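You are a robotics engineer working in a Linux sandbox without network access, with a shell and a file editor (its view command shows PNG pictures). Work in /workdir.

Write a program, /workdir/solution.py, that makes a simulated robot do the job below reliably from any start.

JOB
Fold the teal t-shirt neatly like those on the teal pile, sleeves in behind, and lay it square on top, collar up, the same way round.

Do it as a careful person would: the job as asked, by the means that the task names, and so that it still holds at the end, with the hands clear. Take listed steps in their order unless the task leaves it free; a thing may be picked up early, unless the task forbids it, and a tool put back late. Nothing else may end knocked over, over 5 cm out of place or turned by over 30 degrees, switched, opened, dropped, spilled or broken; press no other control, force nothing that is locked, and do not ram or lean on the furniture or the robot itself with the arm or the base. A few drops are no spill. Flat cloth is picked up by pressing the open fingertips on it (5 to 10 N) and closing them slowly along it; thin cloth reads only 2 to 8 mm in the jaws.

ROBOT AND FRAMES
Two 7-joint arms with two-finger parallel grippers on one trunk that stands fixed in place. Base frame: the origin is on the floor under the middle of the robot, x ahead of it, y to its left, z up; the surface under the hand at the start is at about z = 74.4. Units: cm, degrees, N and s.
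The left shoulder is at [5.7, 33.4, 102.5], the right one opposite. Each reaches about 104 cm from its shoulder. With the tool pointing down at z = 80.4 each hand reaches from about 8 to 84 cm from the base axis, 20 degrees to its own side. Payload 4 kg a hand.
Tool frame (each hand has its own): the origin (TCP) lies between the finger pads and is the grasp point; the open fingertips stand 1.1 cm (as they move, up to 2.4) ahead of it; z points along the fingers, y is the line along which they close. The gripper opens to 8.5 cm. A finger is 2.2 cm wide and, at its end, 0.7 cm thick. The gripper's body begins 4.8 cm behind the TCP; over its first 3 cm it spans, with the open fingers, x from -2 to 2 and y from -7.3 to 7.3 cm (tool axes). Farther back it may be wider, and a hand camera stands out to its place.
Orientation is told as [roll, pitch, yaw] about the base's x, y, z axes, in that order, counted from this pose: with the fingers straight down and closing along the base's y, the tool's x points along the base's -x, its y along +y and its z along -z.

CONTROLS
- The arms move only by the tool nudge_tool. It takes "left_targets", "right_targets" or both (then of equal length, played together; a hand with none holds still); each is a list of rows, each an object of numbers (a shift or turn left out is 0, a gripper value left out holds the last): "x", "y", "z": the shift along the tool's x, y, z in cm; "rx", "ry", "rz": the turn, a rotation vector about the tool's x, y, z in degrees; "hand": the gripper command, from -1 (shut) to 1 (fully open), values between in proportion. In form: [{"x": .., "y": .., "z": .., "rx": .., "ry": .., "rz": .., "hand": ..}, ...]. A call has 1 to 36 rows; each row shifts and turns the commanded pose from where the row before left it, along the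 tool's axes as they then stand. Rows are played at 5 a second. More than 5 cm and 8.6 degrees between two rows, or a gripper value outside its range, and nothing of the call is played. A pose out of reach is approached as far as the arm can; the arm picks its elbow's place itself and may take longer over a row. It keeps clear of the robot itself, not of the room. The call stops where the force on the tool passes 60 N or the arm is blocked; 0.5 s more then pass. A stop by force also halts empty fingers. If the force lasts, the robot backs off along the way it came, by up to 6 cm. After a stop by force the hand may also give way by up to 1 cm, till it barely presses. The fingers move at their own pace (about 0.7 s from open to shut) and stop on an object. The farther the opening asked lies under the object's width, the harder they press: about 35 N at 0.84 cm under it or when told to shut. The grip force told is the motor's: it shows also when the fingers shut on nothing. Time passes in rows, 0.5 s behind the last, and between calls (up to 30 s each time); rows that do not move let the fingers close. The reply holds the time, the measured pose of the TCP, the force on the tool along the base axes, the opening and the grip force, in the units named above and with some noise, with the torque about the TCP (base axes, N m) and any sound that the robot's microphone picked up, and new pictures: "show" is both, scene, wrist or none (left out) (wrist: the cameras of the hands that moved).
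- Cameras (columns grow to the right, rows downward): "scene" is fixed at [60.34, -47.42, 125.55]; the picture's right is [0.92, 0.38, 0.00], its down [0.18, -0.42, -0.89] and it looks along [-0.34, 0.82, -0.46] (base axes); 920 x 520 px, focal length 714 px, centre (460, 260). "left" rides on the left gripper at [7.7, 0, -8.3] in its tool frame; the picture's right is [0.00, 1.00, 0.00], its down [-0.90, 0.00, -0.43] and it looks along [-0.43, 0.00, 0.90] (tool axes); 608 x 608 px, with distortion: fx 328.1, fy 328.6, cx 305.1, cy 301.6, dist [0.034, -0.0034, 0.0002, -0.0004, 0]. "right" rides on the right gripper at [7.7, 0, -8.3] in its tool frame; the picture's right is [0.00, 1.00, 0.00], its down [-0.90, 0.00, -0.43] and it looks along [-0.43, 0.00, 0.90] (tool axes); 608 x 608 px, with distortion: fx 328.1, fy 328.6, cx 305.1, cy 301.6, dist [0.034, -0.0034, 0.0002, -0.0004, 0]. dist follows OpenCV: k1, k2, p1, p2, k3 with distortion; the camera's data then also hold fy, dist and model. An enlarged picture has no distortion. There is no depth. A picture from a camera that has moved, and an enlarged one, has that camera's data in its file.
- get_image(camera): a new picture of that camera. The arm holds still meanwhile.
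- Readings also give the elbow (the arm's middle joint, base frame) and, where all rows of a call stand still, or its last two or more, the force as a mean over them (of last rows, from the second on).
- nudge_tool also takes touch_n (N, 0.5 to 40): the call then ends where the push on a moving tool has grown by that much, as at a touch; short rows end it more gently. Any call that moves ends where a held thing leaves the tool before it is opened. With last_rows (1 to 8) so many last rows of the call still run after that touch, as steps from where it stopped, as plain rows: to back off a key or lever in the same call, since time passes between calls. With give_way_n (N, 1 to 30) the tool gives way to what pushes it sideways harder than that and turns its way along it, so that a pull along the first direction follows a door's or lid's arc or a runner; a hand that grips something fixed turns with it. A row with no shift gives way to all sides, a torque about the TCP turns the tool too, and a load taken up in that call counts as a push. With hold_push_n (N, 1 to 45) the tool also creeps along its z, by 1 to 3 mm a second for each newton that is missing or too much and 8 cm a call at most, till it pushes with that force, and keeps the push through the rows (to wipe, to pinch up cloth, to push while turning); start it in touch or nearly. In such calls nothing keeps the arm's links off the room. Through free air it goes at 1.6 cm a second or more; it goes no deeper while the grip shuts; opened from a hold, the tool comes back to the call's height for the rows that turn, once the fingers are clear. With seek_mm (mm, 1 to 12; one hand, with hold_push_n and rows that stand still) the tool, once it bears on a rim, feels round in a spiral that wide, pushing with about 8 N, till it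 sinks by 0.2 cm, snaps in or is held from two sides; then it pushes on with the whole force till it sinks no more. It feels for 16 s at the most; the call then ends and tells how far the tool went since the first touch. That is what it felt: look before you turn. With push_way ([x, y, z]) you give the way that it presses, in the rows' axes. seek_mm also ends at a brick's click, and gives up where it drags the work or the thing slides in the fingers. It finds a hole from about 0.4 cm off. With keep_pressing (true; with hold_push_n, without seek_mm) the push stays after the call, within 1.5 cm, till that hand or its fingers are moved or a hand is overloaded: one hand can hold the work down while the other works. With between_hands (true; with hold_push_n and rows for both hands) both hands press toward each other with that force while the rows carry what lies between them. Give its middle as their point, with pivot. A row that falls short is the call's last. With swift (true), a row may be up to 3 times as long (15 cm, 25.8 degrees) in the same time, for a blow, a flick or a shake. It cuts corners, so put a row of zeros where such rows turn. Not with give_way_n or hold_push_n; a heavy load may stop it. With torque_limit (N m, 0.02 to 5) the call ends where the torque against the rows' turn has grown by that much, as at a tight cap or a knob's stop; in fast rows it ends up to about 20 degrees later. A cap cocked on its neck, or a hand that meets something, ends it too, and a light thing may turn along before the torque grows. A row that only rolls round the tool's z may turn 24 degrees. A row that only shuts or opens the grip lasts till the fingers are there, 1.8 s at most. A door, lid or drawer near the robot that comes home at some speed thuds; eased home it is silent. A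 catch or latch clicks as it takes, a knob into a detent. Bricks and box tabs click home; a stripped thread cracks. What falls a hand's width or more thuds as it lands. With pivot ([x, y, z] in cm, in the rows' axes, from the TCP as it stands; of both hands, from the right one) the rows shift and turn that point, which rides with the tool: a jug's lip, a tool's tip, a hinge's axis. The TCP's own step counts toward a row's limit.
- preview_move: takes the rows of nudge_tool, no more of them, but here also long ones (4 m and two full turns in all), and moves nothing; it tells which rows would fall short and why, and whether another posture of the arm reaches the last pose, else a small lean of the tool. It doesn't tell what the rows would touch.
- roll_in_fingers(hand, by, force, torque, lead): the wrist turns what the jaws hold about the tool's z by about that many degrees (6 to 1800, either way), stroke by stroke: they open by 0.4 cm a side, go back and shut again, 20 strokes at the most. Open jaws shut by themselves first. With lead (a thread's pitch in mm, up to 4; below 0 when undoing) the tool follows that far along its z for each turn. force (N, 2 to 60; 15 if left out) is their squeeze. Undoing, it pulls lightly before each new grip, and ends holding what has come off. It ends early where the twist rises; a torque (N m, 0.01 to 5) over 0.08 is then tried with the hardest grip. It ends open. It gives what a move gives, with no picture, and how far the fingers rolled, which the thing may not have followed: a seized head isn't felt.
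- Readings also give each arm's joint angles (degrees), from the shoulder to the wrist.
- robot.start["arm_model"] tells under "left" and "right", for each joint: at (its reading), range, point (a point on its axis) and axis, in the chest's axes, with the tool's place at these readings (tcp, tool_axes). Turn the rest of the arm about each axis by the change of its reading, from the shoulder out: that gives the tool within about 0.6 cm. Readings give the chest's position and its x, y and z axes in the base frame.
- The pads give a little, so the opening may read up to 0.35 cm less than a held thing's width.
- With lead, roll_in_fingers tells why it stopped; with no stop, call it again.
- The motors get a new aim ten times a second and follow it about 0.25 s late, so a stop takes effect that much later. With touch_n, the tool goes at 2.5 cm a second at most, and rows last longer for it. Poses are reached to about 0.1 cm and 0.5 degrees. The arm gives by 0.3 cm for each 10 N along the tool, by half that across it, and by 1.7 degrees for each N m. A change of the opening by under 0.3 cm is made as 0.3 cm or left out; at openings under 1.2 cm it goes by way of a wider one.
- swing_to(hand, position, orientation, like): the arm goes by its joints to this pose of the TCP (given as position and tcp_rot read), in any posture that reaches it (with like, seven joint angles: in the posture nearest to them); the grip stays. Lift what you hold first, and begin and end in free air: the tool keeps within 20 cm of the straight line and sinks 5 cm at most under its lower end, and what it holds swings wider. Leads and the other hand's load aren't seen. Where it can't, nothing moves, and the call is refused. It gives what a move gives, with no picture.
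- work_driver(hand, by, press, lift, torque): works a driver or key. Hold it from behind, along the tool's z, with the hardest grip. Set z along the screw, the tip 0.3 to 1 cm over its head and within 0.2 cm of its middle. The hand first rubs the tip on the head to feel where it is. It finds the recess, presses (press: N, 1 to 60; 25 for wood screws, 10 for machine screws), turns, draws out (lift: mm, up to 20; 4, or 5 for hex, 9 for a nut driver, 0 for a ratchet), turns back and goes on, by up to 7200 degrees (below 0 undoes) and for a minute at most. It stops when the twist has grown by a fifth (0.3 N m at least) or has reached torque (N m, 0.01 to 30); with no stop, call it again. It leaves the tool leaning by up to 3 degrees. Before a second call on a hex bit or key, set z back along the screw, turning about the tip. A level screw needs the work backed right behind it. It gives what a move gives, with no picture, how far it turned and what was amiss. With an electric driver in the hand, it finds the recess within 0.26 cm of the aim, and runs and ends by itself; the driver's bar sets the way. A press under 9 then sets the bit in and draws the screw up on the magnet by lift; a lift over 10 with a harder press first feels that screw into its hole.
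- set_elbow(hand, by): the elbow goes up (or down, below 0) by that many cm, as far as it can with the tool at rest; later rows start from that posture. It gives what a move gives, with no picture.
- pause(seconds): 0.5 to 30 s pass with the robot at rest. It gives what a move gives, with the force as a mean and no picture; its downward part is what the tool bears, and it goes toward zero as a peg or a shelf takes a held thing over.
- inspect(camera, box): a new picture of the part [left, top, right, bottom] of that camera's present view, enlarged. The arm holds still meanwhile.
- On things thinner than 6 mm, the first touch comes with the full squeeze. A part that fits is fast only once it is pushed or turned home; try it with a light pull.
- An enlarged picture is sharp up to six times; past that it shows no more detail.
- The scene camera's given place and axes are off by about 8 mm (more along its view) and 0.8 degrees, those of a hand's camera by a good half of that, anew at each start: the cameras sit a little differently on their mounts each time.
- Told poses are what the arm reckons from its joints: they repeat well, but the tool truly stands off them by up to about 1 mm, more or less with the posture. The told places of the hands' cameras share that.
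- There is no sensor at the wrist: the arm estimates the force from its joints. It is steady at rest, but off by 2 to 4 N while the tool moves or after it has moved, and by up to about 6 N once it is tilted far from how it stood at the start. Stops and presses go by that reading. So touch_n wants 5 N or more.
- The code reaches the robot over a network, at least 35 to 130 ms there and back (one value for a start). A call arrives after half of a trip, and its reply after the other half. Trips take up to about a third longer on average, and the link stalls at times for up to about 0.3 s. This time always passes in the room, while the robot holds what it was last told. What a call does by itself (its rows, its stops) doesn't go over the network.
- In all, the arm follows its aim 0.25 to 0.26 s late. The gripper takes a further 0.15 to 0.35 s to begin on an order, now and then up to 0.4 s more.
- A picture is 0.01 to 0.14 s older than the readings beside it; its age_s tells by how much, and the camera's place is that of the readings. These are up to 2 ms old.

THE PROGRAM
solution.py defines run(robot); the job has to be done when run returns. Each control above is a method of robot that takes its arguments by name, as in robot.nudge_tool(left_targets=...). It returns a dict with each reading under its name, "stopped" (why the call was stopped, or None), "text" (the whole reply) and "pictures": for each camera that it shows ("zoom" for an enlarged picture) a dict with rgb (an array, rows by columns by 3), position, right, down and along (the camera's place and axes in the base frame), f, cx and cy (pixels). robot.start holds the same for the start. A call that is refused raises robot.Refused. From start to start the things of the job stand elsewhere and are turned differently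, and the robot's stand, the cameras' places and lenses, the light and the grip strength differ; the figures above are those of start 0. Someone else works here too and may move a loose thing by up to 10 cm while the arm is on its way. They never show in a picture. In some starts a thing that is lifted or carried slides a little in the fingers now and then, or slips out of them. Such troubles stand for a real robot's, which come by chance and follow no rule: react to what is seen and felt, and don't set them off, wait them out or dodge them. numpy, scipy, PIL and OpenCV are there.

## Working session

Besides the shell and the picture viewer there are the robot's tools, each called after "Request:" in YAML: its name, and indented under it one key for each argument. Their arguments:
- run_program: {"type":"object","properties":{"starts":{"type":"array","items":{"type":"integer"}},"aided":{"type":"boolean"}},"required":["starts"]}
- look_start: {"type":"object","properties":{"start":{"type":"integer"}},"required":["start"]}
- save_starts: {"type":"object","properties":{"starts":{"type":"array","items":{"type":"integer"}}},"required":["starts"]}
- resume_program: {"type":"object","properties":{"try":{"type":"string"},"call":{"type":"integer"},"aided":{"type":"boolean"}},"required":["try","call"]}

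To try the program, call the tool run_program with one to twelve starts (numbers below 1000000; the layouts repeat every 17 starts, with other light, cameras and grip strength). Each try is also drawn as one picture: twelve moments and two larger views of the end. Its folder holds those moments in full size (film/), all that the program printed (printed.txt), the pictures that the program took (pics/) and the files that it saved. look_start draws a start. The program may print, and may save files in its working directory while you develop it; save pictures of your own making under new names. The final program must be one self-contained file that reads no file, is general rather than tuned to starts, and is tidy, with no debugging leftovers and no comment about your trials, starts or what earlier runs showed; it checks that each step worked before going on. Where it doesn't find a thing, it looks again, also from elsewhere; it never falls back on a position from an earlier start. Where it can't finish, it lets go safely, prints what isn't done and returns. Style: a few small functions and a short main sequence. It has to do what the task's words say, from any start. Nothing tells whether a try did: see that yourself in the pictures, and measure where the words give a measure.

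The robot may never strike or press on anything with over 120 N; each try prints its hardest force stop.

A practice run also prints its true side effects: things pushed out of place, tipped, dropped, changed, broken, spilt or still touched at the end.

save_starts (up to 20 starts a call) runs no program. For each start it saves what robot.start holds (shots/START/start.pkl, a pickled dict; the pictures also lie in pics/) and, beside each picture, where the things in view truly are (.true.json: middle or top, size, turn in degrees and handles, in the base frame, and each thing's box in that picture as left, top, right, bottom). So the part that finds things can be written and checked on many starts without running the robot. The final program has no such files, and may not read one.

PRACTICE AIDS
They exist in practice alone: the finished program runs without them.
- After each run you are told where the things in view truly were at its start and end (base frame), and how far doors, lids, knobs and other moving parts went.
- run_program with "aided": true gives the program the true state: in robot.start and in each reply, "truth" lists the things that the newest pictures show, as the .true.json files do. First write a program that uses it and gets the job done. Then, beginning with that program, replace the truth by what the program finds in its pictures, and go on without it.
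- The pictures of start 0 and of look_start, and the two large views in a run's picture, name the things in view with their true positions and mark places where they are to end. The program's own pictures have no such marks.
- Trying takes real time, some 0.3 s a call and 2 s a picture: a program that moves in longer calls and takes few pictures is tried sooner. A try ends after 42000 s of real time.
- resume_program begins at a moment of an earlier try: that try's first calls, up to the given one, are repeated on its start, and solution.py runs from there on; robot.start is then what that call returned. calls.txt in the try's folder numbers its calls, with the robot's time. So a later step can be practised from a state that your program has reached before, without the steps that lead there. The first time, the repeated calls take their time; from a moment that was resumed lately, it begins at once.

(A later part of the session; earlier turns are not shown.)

View /tmp/a.png

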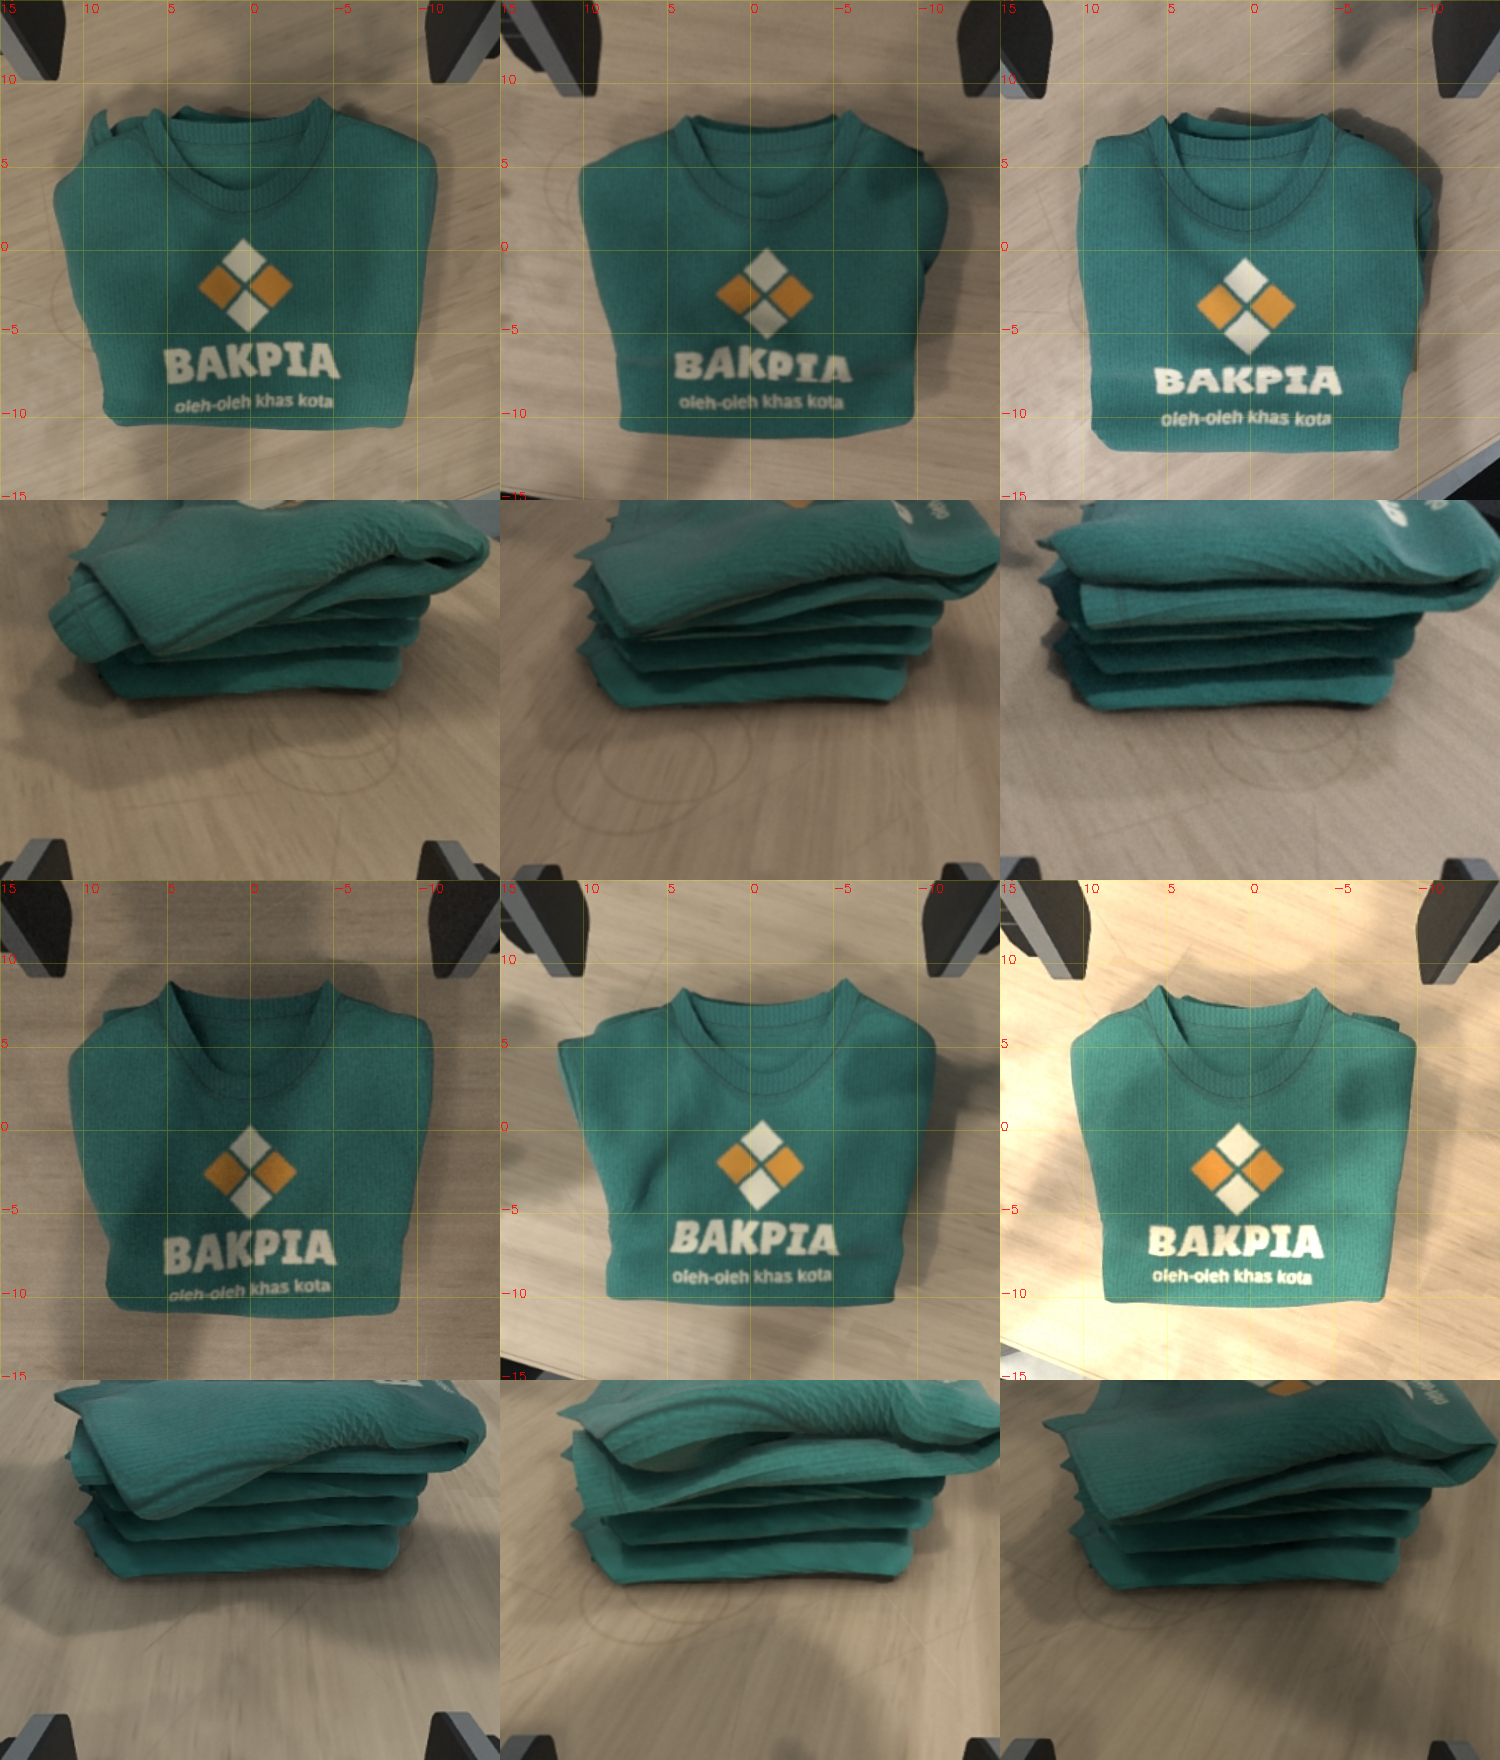

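View /tmp/b.png

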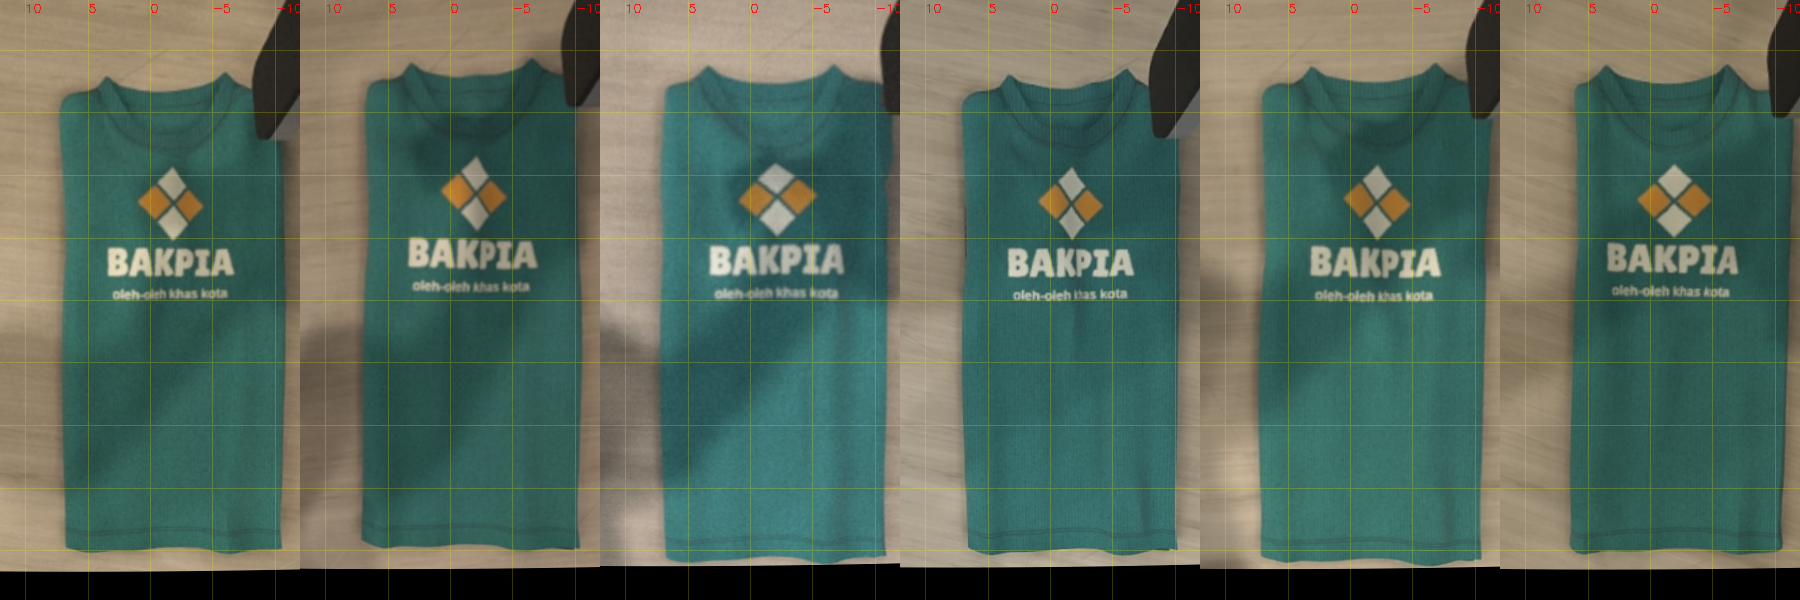

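```bash
cd /workdir && ls dev runs && cat dev/lib.py dev/lib2.py dev/e5.py
```

```text
dev:
e1.py
e2.py
e3.py
e4.py
e5.py
k1.py
k2.py
kin.py
lib.py
lib2.py
mont.py
vis.py

runs:
002_start1
003_start0
004_start12
004_start8
005_start16
005_start6
005_start7
005_start9
006_start13
006_start16
006_start4
006_start9
007_start16
007_start4
007_start6
007_start7
007_start8
007_start9
import numpy as np, cv2, time, pickle
from scipy.spatial.transform import Rotation as Rot, Slerp
DOWN = np.diag([-1., 1., -1.])
HANDS = ('left', 'right')
def ori(yaw=0., pitch=0., roll=0.):
    return Rot.from_euler('xyz', [roll, pitch, yaw], degrees=True).as_matrix() @ DOWN
class Arms:
    def __init__(s, robot):
        s.robot = robot; s.last = robot.start; s.truth = robot.start.get('truth')
    def pos(s, h): return np.array(s.last[h + '_position'], float)
    def rot(s, h):
        r, p, y = s.last[h + '_tcp_rot']; return ori(y, p, r)
    def note(s, r, tag=''):
        if 'left_position' in r: s.last = r
        if r.get('truth'): s.truth = r['truth']
        r = s.last
        print('%-10s t=%.1f' % (tag, r['time_s']), *['%s %s %s F%s w%.2f g%.0f |' % (h[0], r[h + '_position'], r[h + '_tcp_rot'], r[h + '_ft_force'], r[h + '_width'], r[h+'_gripper_force']) for h in HANDS], r['stopped'] or '', flush=True)
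        return r
    def rows(s, tag='', **kw):
        return s.note(s.robot.nudge_tool(**kw), tag)
    def plan(s, paths, step=4., turn=8., grip=None):
        """paths: hand -> list of (pos, R or None)"""
        cur = {h: (s.pos(h), s.rot(h)) for h in paths}
        rows = {h: [] for h in paths}
        for k in range(len(next(iter(paths.values())))):
            goal = {h: (np.array(paths[h][k][0], float), cur[h][1] if paths[h][k][1] is None else paths[h][k][1]) for h in paths}
            rv = {h: Rot.from_matrix(cur[h][1].T @ goal[h][1]).as_rotvec(degrees=True) for h in paths}
            n = max(1, *[int(np.ceil(max(np.linalg.norm(goal[h][0] - cur[h][0]) / step, np.linalg.norm(rv[h]) / turn))) for h in paths])
            for h in paths:
                p, R = cur[h]; d = (goal[h][0] - p) / n
                for i in range(n):
                    row = dict(zip(('x', 'y', 'z', 'rx', 'ry', 'rz'), map(float, [*(R.T @ d), *(rv[h] / n)])))
                    if grip is not None: row['hand'] = float(grip)
                    rows[h].append(row); R = R @ Rot.from_rotvec(rv[h] / n, degrees=True).as_matrix()
            cur = goal
        return rows
    def go(s, paths, step=4., turn=8., grip=None, tag='go', show=None, **kw):
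        rows = s.plan(paths, step, turn, grip)
        n = len(next(iter(rows.values())))
        for i in range(0, n, 36):
            k = dict(kw)
            if show and i + 36 >= n: k['show'] = show
            r = s.rows(tag, **{h + '_targets': rows[h][i:i + 36] for h in rows}, **k)
            if r['stopped']: break
        return r
    def pic(s, cam):
        r = s.robot.get_image(camera=cam)
        if r.get('truth'): s.truth = r['truth']
        return r['pictures'][cam]
    def shirt(s):
        return [t for t in s.truth if t['name'] == 'teal t-shirt'][0]
def opening(cm): return cm / 8.5 * 2 - 1
Z = np.array([0, 0, 1.])
SH = {'left': np.array([6, 33, 102.5]), 'right': np.array([6, -33, 102.5])}
def stretch(h, p, R): return np.linalg.norm(p - 31 * R[:, 2] - SH[h])
def frame(A):
    sh = A.shirt(); c = np.array(sh['own_corners']); hem = (c[0] + c[1]) / 2
    u = np.array(sh['neck']) - hem; u[2] = 0; u /= np.linalg.norm(u); v = np.array([-u[1], u[0], 0])
    hem[2] -= 0.25
    return hem, u, v, np.degrees(np.arctan2(u[1], u[0]))
def tell(A, F):
    hem, u, v, _ = F; sh = A.shirt(); M = np.array([u, v, Z])
    print('   TRUE own', ((np.array(sh['own_corners']) - hem) @ M.T).round(1).tolist(), 'neck', (M @ (sh['neck'] - hem)).round(1), 'outer', ((np.array(sh['corners']) - hem) @ M.T).round(1).tolist(), 'top %.1f' % (sh['top_z'] - hem[2]), sh['lies_open'])
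def pinch(A, hands, w0, push=7, show=None, **kw):
    n = int(w0 / 1.0) + 1
    rows = [{}] * 2 + [{'hand': opening(w)} for w in np.linspace(w0, 0, n)[1:]] + [{}]
    k = {'show': show} if show else {}
    return A.rows('pinch', **{h + '_targets': rows for h in hands}, hold_push_n=push, **k, **kw)
def side(A, F, s, v0, w0, end=-1.3):
    hem, u, v, yaw = F
    def cost(far, near): return max(stretch(h, hem + a * u + (v0 + s * b) * v + c * Z, ori(yaw)) for h, a in ((far, 32.5), (near, 4)) for b, c in ((0, 6), (-14, 16)))
    far, near = min((HANDS, HANDS[::-1]), key=lambda p: cost(*p)); print('far', far, cost(far, near))
    far, near = A.pair = getattr(A, 'pair', (far, near))
    P = {far: hem + 32.5 * u + v0 * v, near: hem + 4 * u + v0 * v}
    A.go({h: [(P[h] + 8 * Z, ori(yaw)), (P[h] + 2.8 * Z, None)] for h in HANDS}, grip=opening(w0))
    pinch(A, HANDS, w0)
    def way(*pts): return {h: [(P[h] + s * a * v + (2.4 + b) * Z, None) for a, b in pts] for h in HANDS}
    A.go(way((-3, 4), (-14, 14.5)), step=2.5)
    A.go(way((-7, 5.5), (end, 0.6)), step=1.5)
    A.rows('open', **{h + '_targets': [{'hand': opening(2.5)}] for h in HANDS})
    A.go(way((end, 7)), step=3, show='scene'); tell(A, F)
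def pile(A):
    t = max([t for t in A.robot.start['truth'] + A.truth if t['name'].startswith('folded')][::-1], key=lambda t: t['centre'][2])
    a = t['yaw'] + 90; c = np.array(t['centre']); c[2] = t['foot_top_z'][1]
    u = np.array([np.cos(np.radians(a)), np.sin(np.radians(a)), 0]); return c, u, np.array([-u[1], u[0], 0]), a
LIKE = [-40, 55, -90, 85, 55, 95, 133]
S = {'left': 1, 'right': -1}
def about(axis, deg): return Rot.from_rotvec(np.asarray(axis) * deg, degrees=True).as_matrix()
def tipof(R): return np.array([-1.1 * np.sign(round(R[2, 0], 1)), 0, 2.4])
def go(A, paths, **kw):
    r = A.go(paths, **kw)
    for h in paths:
        e = np.linalg.norm(A.pos(h) - paths[h][-1][0])
        if e > 1: print('   !!! SHORT', h, round(e, 1), r[h + '_joint angles'], [l for l in r['text'].split('\n') if 'short' in l])
    return r
def side(A, F, s, v0, w0, end, H):
    hem, u, v, yaw = F
    far, near = HANDS if (hem + 33.5 * u)[1] > 0 else HANDS[::-1]
    P = {far: hem + 33 * u + v0 * v, near: hem + 3 * u + v0 * v}; R = {far: ori(yaw, -10), near: ori(yaw)}
    P = {h: P[h] - R[h] @ tipof(R[h]) for h in HANDS}
    go(A, {h: [(P[h] + 10 * Z + 10 * S[h] * v, R[h]), (P[h] + 4 * Z, None), (P[h] + .3 * Z, None)] for h in HANDS}, grip=opening(w0))
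    pinch(A, HANDS, w0)
    P[near] = P[near] - 0.2 * u
    def way(*pts): return {h: [(P[h] + s * a * v + b * Z, R[h]) for a, b in pts] for h in HANDS}
    go(A, way((-3, 4), (-H, H)), step=2.5)
    go(A, way((-4, 3), (end - 1, 1.3), (end, 0.6)), step=1.5)
    A.rows('open', **{h + '_targets': [{'hand': opening(2.5)}] for h in HANDS})
    go(A, {h: [(P[h] + s * end * v + 6 * Z, R[h]), (P[h] + 14 * S[h] * v + 14 * Z, R[h])] for h in HANDS}, step=3)
    go(A, {'left': [(hem + 24 * u + 6 * v + 28 * Z, ori(yaw, 12))], 'right': [((45, -30, 100), ori())]}, show='both', grip=1); tell(A, F)
def run(robot):
    A = Arms(robot); F = frame(A); hem, u, v, yaw = F
    # tilt left, tilt right, opening, inset, roll at end
    cfg = {-9.2: (40, 20, 4, 1.3, 0), -0.8: (40, 20, 5.5, 1.3, 0), 1.4: (30, 30, 4, 2.2, 0), 16.7: (40, 20, 4, 2.2, 0), 20: (40, 20, 4, 1.3, 35), 2.9: (40, 20, 4, 1.3, 20)}
    tl, tr, w0, inset, ph1 = min(cfg.items(), key=lambda k: abs(k[0] - yaw))[1]
    print('cfg', tl, tr, w0, inset, ph1)
    for h in HANDS:
        A.note(robot.swing_to(hand=h, position=[48, 28 * S[h], 100], orientation=[0, 0, 0], like=LIKE), 'swing'); print(A.last[h + '_joint angles'])
    side(A, F, 1, 6.8, 3.5, 2, 16.5)
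    n = (A.shirt()['neck'] - hem) @ v
    side(A, F, -1, n - 9, 3.5, 3.5, 14.3)
    n = (A.shirt()['neck'] - hem) @ v
    G = pile(A); c, pu, pv, pa = G
    T = {'left': tl, 'right': tr}
    R = {h: ori(yaw + 90 * S[h], T[h]) for h in HANDS}; tip = np.array([-1.1, 0, 2.4])
    vs = np.sort((np.array(A.shirt()['corners']) - hem) @ v); edge = {'left': vs[2:].mean(), 'right': vs[:2].mean()}; print(edge)
    P = {h: hem + 19 * u + (edge[h] - inset * S[h]) * v for h in HANDS}
    half = (P['left'] - P['right']) @ v / 2 + 0.2
    def pose(p, R): return p - R @ tip, R
    go(A, {h: [pose(P[h] + 10 * S[h] * v + 12 * Z, R[h]), pose(P[h] + 4 * Z, R[h]), pose(P[h] + .5 * Z, R[h])] for h in HANDS}, grip=opening(w0), show='both')
    t = np.radians((tl + tr) / 2)
    pinch(A, HANDS, w0, show='both', push_way=[-np.sin(t), 0, np.cos(t)]); tell(A, F)
    go(A, {h: [pose(P[h] + .2 * S[h] * v + a * u + b * Z, about(v, -ph) @ R[h]) for a, b, ph in ((2, 4, 0), (8, 16, 20), (8, 28, 30))] for h in HANDS}, step=2.5, show='both'); tell(A, F)
    def at(h, a, b, ph):
        while True:
            p = pose(c + half * S[h] * pv + a * pu + b * Z, about(pv, -ph) @ ori(pa + 90 * S[h], T[h]))
            if ph >= 85 or stretch(h, *p) < 70: return p
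            ph += 5
    def way(*pts): return {h: [at(h, *p) for p in pts] for h in HANDS}
    go(A, way((13, 22, 30)), step=2.5, turn=5, show='both'); tell(A, G)
    go(A, way((13, 14.5, 30), (9.5, 14.5, 30)), step=1.5, turn=5, show='both'); tell(A, G)
    go(A, way((3.5, 8.5, 15 + ph1 / 2), (-2, 3, ph1), (-9.2, 1.2, ph1)), step=1.5, turn=5, show='both'); tell(A, G)
    A.rows('open', **{h + '_targets': [{'hand': opening(3)}] for h in HANDS})
    go(A, {h: [(A.pos(h) - 4 * A.rot(h)[:, 2], None), (A.pos(h) + 10 * Z + 6 * S[h] * pv, None)] for h in HANDS}, step=2, show='both'); tell(A, G)
    go(A, {'left': [(c + 24 * pv + 1 * Z, ori(pa + 90, 70))], 'right': [(c + 4 * pu + 20 * Z, ori(pa, 15))]}, grip=1, show='both'); tell(A, G)
```

```bash
cd /workdir && cat dev/vis.py dev/mont.py dev/kin.py; ls runs/007_start7 runs/007_start7/pics runs/007_start7/film; cat runs/007_start7/calls.txt
```

```text
import json,cv2,numpy as np
def load(p):
    d=json.load(open(p[:-4]+'.json')); d={k:(np.array(v) if isinstance(v,list) else v) for k,v in d.items()}; d['rgb']=cv2.imread(p)[...,::-1].copy(); return d
def project(pic,P):
    d=np.asarray(P,float)-pic['position']; z=d@pic['along']; x=d@pic['right']/z; y=d@pic['down']/z
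    if 'dist' in pic:
        k1,k2,p1,p2,k3=pic['dist']; r=x*x+y*y; g=1+k1*r+k2*r*r+k3*r**3
        x,y=x*g+2*p1*x*y+p2*(r+2*x*x),y*g+p1*(r+2*y*y)+2*p2*x*y
        x=np.where(r>3,1e3,x)
    x=np.where(z<1,1e3,x)
    return np.stack([pic['f']*x+pic['cx'],pic.get('fy',pic['f'])*y+pic['cy']],-1)
def ortho(pic,z,c,half=30,res=.1,yaw=0,grid=5):
    a=np.arange(half,-half,-res); U,V=np.meshgrid(a,a,indexing='ij'); t=np.radians(yaw)
    P=np.stack([c[0]+U*np.cos(t)-V*np.sin(t),c[1]+U*np.sin(t)+V*np.cos(t),U*0+z],-1)
    im=cv2.remap(pic['rgb'],project(pic,P).astype(np.float32),None,cv2.INTER_LINEAR)
    if grid:
        o=im.copy()
        for g in np.arange(-100,100,grid):
            k=int(round((half-g)/res)); cv2.line(o,(k,0),(k,9999),(255,255,0),1); cv2.line(o,(0,k),(9999,k),(255,255,0),1)
            cv2.putText(im,str(g),(k,12),0,.4,(255,0,0)); cv2.putText(im,str(g),(0,k),0,.4,(255,0,0))
        im=cv2.addWeighted(im,.8,o,.2,0)
    return im
import sys,cv2,numpy as np,glob
# usage: mont.py out cols height files...
out,cols,H=sys.argv[1],int(sys.argv[2]),int(sys.argv[3]); ims=[]
for f in sys.argv[4:]:
    im=cv2.imread(f); im=cv2.resize(im,(int(im.shape[1]*H/im.shape[0]),H),interpolation=cv2.INTER_AREA)
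    cv2.putText(im,'/'.join(f.split('/')[-3::2]) if len(set(x.split('/')[1] for x in sys.argv[4:] if '/' in x))>1 else f.split('/')[-1],(4,16),0,.5,(0,255,255),1); ims.append(im)
rows=[np.hstack(ims[i:i+cols]) for i in range(0,len(ims),cols)]
W=max(r.shape[1] for r in rows)
cv2.imwrite(out,np.vstack([np.pad(r,((0,0),(0,W-r.shape[1]),(0,0))) for r in rows]))
import pickle,json,numpy as np
from scipy.spatial.transform import Rotation as Rot
from lib import ori,HANDS
M=pickle.load(open('/workdir/shots/0/start.pkl','rb'))['arm_model']; CH=np.array([0,0,102.48]); Z=np.array([0,0,1.])
LIM=np.array(M['left']['range'])
def about(axis, deg):
    k=np.asarray(axis,float); t=np.radians(deg); K=np.array([[0,-k[2],k[1]],[k[2],0,-k[0]],[-k[1],k[0],0]]); return np.eye(3)+np.sin(t)*K+(1-np.cos(t))*K@K
MM={h:{k:np.array(v,float) for k,v in M[h].items()} for h in HANDS}
def fk(h,q):
    m=MM[h]; R=np.eye(3); t=np.zeros(3); P=[];Ax=[]
    for i in range(7):
        a=m['axis'][i]/np.linalg.norm(m['axis'][i]); p=m['point'][i]; P.append(R@p+t+CH); Ax.append(R@a)
        Ri=about(a,q[i]-m['at'][i]); t=t+R@(p-Ri@p); R=R@Ri
    return R@m['tcp']+t+CH, R@m['tool_axes'].T, np.array(P), np.array(Ax)
def err(R,Rg):
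    E=Rg@R.T; w=np.array([E[2,1]-E[1,2],E[0,2]-E[2,0],E[1,0]-E[0,1]])/2; s=np.linalg.norm(w); c=(np.trace(E)-1)/2
    return w*np.arctan2(s,c)/max(s,1e-9)
def ik(h,q,pg,Rg,it=8):
    q=np.array(q,float)
    for _ in range(it):
        p,R,P,Ax=fk(h,q); e=np.r_[(pg-p)/30,err(R,Rg)]
        if np.linalg.norm(e)<2e-3: break
        J=np.vstack([np.cross(Ax,p-P).T/30,Ax.T]); free=np.ones(7)
        for k in range(2):
            Jf=J*free; dq=np.degrees(Jf.T@np.linalg.solve(Jf@Jf.T+1e-3*np.eye(6),e))
            bad=((q+dq<LIM[:,0])&(q<=LIM[:,0]+.01))|((q+dq>LIM[:,1])&(q>=LIM[:,1]-.01))
            if not bad.any(): break
            free[bad]=0
        dq*=min(1,15/np.abs(dq).max()); q=np.clip(q+dq,LIM[:,0],LIM[:,1])
    p,R,_,_=fk(h,q)
    return q,np.linalg.norm(np.r_[(pg-p),30*err(R,Rg)])
def lerp(a,b,t): 
    w=err(a[1],b[1]); n=np.linalg.norm(w)
    return a[0]+(b[0]-a[0])*t, (about(w/n,np.degrees(n)*t) if n>1e-8 else np.eye(3))@a[1]
def follow(h,q,goal,n=10):
    a=fk(h,q)[:2]; out=[]
    for t in np.linspace(0,1,n+1)[1:]:
        q,e=ik(h,q,*lerp(a,goal,t)); out.append((q,e))
    return out
def layout(s):
    T=json.load(open(f'/workdir/shots/{s}/pics/000_right.true.json'))['things']
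    sh=[t for t in T if t['name']=='teal t-shirt'][0]; c=np.array(sh['own_corners']); hem=(c[0]+c[1])/2; u=np.array(sh['neck'])-hem; hem[2]-=.25
    t=max([t for t in T if t is not sh],key=lambda t:t['centre'][2]); pc=np.array(t['centre']); pc[2]=t['foot_top_z'][1]
    return hem,np.degrees(np.arctan2(u[1],u[0])),pc,t['yaw']+90
def axes(a): 
    t=np.radians(a); return np.array([np.cos(t),np.sin(t),0]),np.array([-np.sin(t),np.cos(t),0])
def spheres(h,q):
    p,R,P,_=fk(h,q); S=[]
    for a,b,r,n in ((P[1],P[3],5.5,9),(P[3],P[5],5,8),(P[5],p-9*R[:,2],4.8,7)):
        S+=[(*(a+(b-a)*t),r) for t in np.linspace(0,1,n)]
    for o,r in (((7.7,0,-8.3),3),((6,3,-17),3),((6,-3,-17),3),((-5,0,-11.5),3),((0,4,-7),2.7),((0,-4,-7),2.7),((0,0,-3),2),((0,0,1),1.5)):
        S.append((*(p+R@o),r))
    return np.array(S)
def gap(ql,qr):
    a=spheres('left',ql); b=spheres('right',qr)
    return (np.linalg.norm(a[:,None,:3]-b[None,:,:3],axis=2)-a[:,None,3]-b[None,:,3]).min()
def post(h,q):
    a=spheres(h,q); return (np.linalg.norm(a[:,:2]-POST,axis=1)-a[:,3]-2.5).min()
POST=np.array([-3.6,0])
runs/007_start7:
calls.txt
film
film.png
pics
printed.txt
solution.py

runs/007_start7/film:
00_0s.png
01_6s.png
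02_24s.png
03_31s.png
04_48s.png
05_55s.png
06_63s.png
07_67s.png
08_74s.png
09_78s.png
10_84s.png
11_84s.png

runs/007_start7/pics:
000_left.json
000_left.png
000_right.json
000_right.png
000_scene.json
000_scene.png
012_left.json
012_left.png
012_right.json
012_right.png
012_scene.json
012_scene.png
021_left.json
021_left.png
021_right.json
021_right.png
021_scene.json
021_scene.png
022_left.json
022_left.png
022_right.json
022_right.png
022_scene.json
022_scene.png
023_left.json
023_left.png
023_right.json
023_right.png
023_scene.json
023_scene.png
024_left.json
024_left.png
024_right.json
024_right.png
024_scene.json
024_scene.png
025_left.json
025_left.png
025_right.json
025_right.png
025_scene.json
025_scene.png
026_left.json
026_left.png
026_right.json
026_right.png
026_scene.json
026_scene.png
027_left.json
027_left.png
027_right.json
027_right.png
027_scene.json
027_scene.png
029_left.json
029_left.png
029_right.json
029_right.png
029_scene.json
029_scene.png
030_left.json
030_left.png
030_right.json
030_right.png
030_scene.json
030_scene.png
1 2.9 s swing_to
2 5.7 s swing_to
3 9.2 s nudge_tool
4 17.5 s nudge_tool
5 20.1 s nudge_tool
6 24.2 s nudge_tool
7 25.6 s nudge_tool
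8 27.9 s nudge_tool
9 31.0 s nudge_tool
10 34.7 s nudge_tool
11 42.1 s nudge_tool
12 44.4 s nudge_tool
13 48.2 s nudge_tool
14 49.5 s nudge_tool
15 51.9 s nudge_tool
16 54.6 s nudge_tool
17 59.3 s nudge_tool
18 63.1 s nudge_tool
19 67.0 s nudge_tool
20 71.8 s nudge_tool
21 74.0 s nudge_tool
22 77.8 s nudge_tool
23 79.0 s nudge_tool
24 80.7 s nudge_tool
25 84.0 s nudge_tool
```

```bash
cd /workdir && r=runs/007_start7/pics; python dev/mont.py /tmp/m.png 4 450 $r/012_left.png $r/021_left.png $r/023_left.png $r/023_right.png $r/024_left.png $r/026_left.png $r/027_left.png $r/029_left.png $r/030_left.png $r/030_right.png; python dev/mont.py /tmp/m2.png 2 520 $r/023_scene.png $r/024_scene.png $r/025_scene.png $r/026_scene.png $r/027_scene.png $r/030_scene.png; grep TRUE runs/007_start7/printed.txt
```

```text
   TRUE own [[0.2, 2.2, 0.2], [-0.0, -11.8, 0.2], [30.7, -19.6, 0.3], [29.9, -3.7, 0.1]] neck [38.1  3.5  0.2] outer [[-0.0, 9.1, 1.5], [-0.0, -11.8, 0.2], [30.7, -19.6, 0.3], [39.3, 8.4, 0.6]] top 2.2 0.73
   TRUE own [[0.3, 1.7, 0.2], [0.4, -4.7, 0.2], [26.6, -4.4, 0.1], [29.1, -2.8, 1.2]] neck [37.8 -1.3  0.2] outer [[0.3, 7.0, 1.1], [0.3, -10.2, 1.0], [36.9, -9.6, 1.7], [36.9, 7.2, 0.9]] top 2.9 0.55
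   TRUE own [[2.7, 2.3, 0.2], [2.9, -5.2, 0.2], [24.8, -4.4, 0.1], [27.1, -3.1, 1.1]] neck [35.4 -1.3  0.2] outer [[2.9, 7.3, 1.4], [2.9, -10.4, 1.2], [34.7, -9.7, 2.1], [34.5, 7.1, 1.4]] top 3.2 0.49
   TRUE own [[26.0, 2.8, 10.7], [26.2, -5.6, 10.9], [26.7, -4.8, 15.4], [26.4, -0.9, 16.5]] neck [31.  -2.  11.6] outer [[24.3, 7.4, 11.3], [24.3, -9.3, 11.3], [34.8, -8.6, 15.6], [32.3, 7.3, 14.8]] top 29.8 0.14
   TRUE own [[13.1, 4.9, 4.8], [12.6, -3.8, 5.4], [13.0, -3.1, 9.8], [13.3, 0.9, 10.7]] neck [17.5 -0.2  6.1] outer [[10.3, -7.4, 5.7], [20.2, -7.7, 10.2], [19.3, 9.1, 8.6], [11.4, 8.7, 5.5]] top 24.2 0.14
   TRUE own [[11.5, 5.2, -1.9], [11.7, -4.4, -1.9], [10.9, -3.3, 2.3], [10.1, 0.9, 3.2]] neck [14.1 -0.5 -1.4] outer [[8.5, -8.4, 16.1], [16.6, -8.1, 2.7], [15.8, 9.1, 1.0], [8.4, 8.7, -1.9]] top 16.7 0.14
   TRUE own [[6.1, 6.4, 1.0], [5.9, -4.7, 1.0], [2.7, -3.3, 0.5], [1.8, 1.3, 0.6]] neck [7.2 0.6 0.6] outer [[-9.6, -8.5, 1.1], [6.1, -9.1, 0.4], [5.4, 10.3, 0.3], [-9.7, 9.0, 0.9]] top 3.8 0.29
   TRUE own [[6.2, 6.3, 1.0], [5.9, -4.7, 1.0], [2.7, -3.3, 0.5], [1.8, 1.2, 0.5]] neck [7.3 0.5 0.3] outer [[-10.9, -8.6, 2.0], [6.1, -9.1, 0.3], [5.4, 10.3, 0.3], [-11.1, 8.1, 1.2]] top 3.5 0.32
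   TRUE own [[6.2, 6.3, 1.0], [5.9, -4.7, 1.0], [2.7, -3.3, 0.5], [1.8, 1.2, 0.5]] neck [7.3 0.5 0.3] outer [[-10.9, -8.6, 2.0], [6.1, -9.1, 0.3], [5.4, 10.3, 0.3], [-11.1, 8.1, 1.2]] top 3.5 0.32
```

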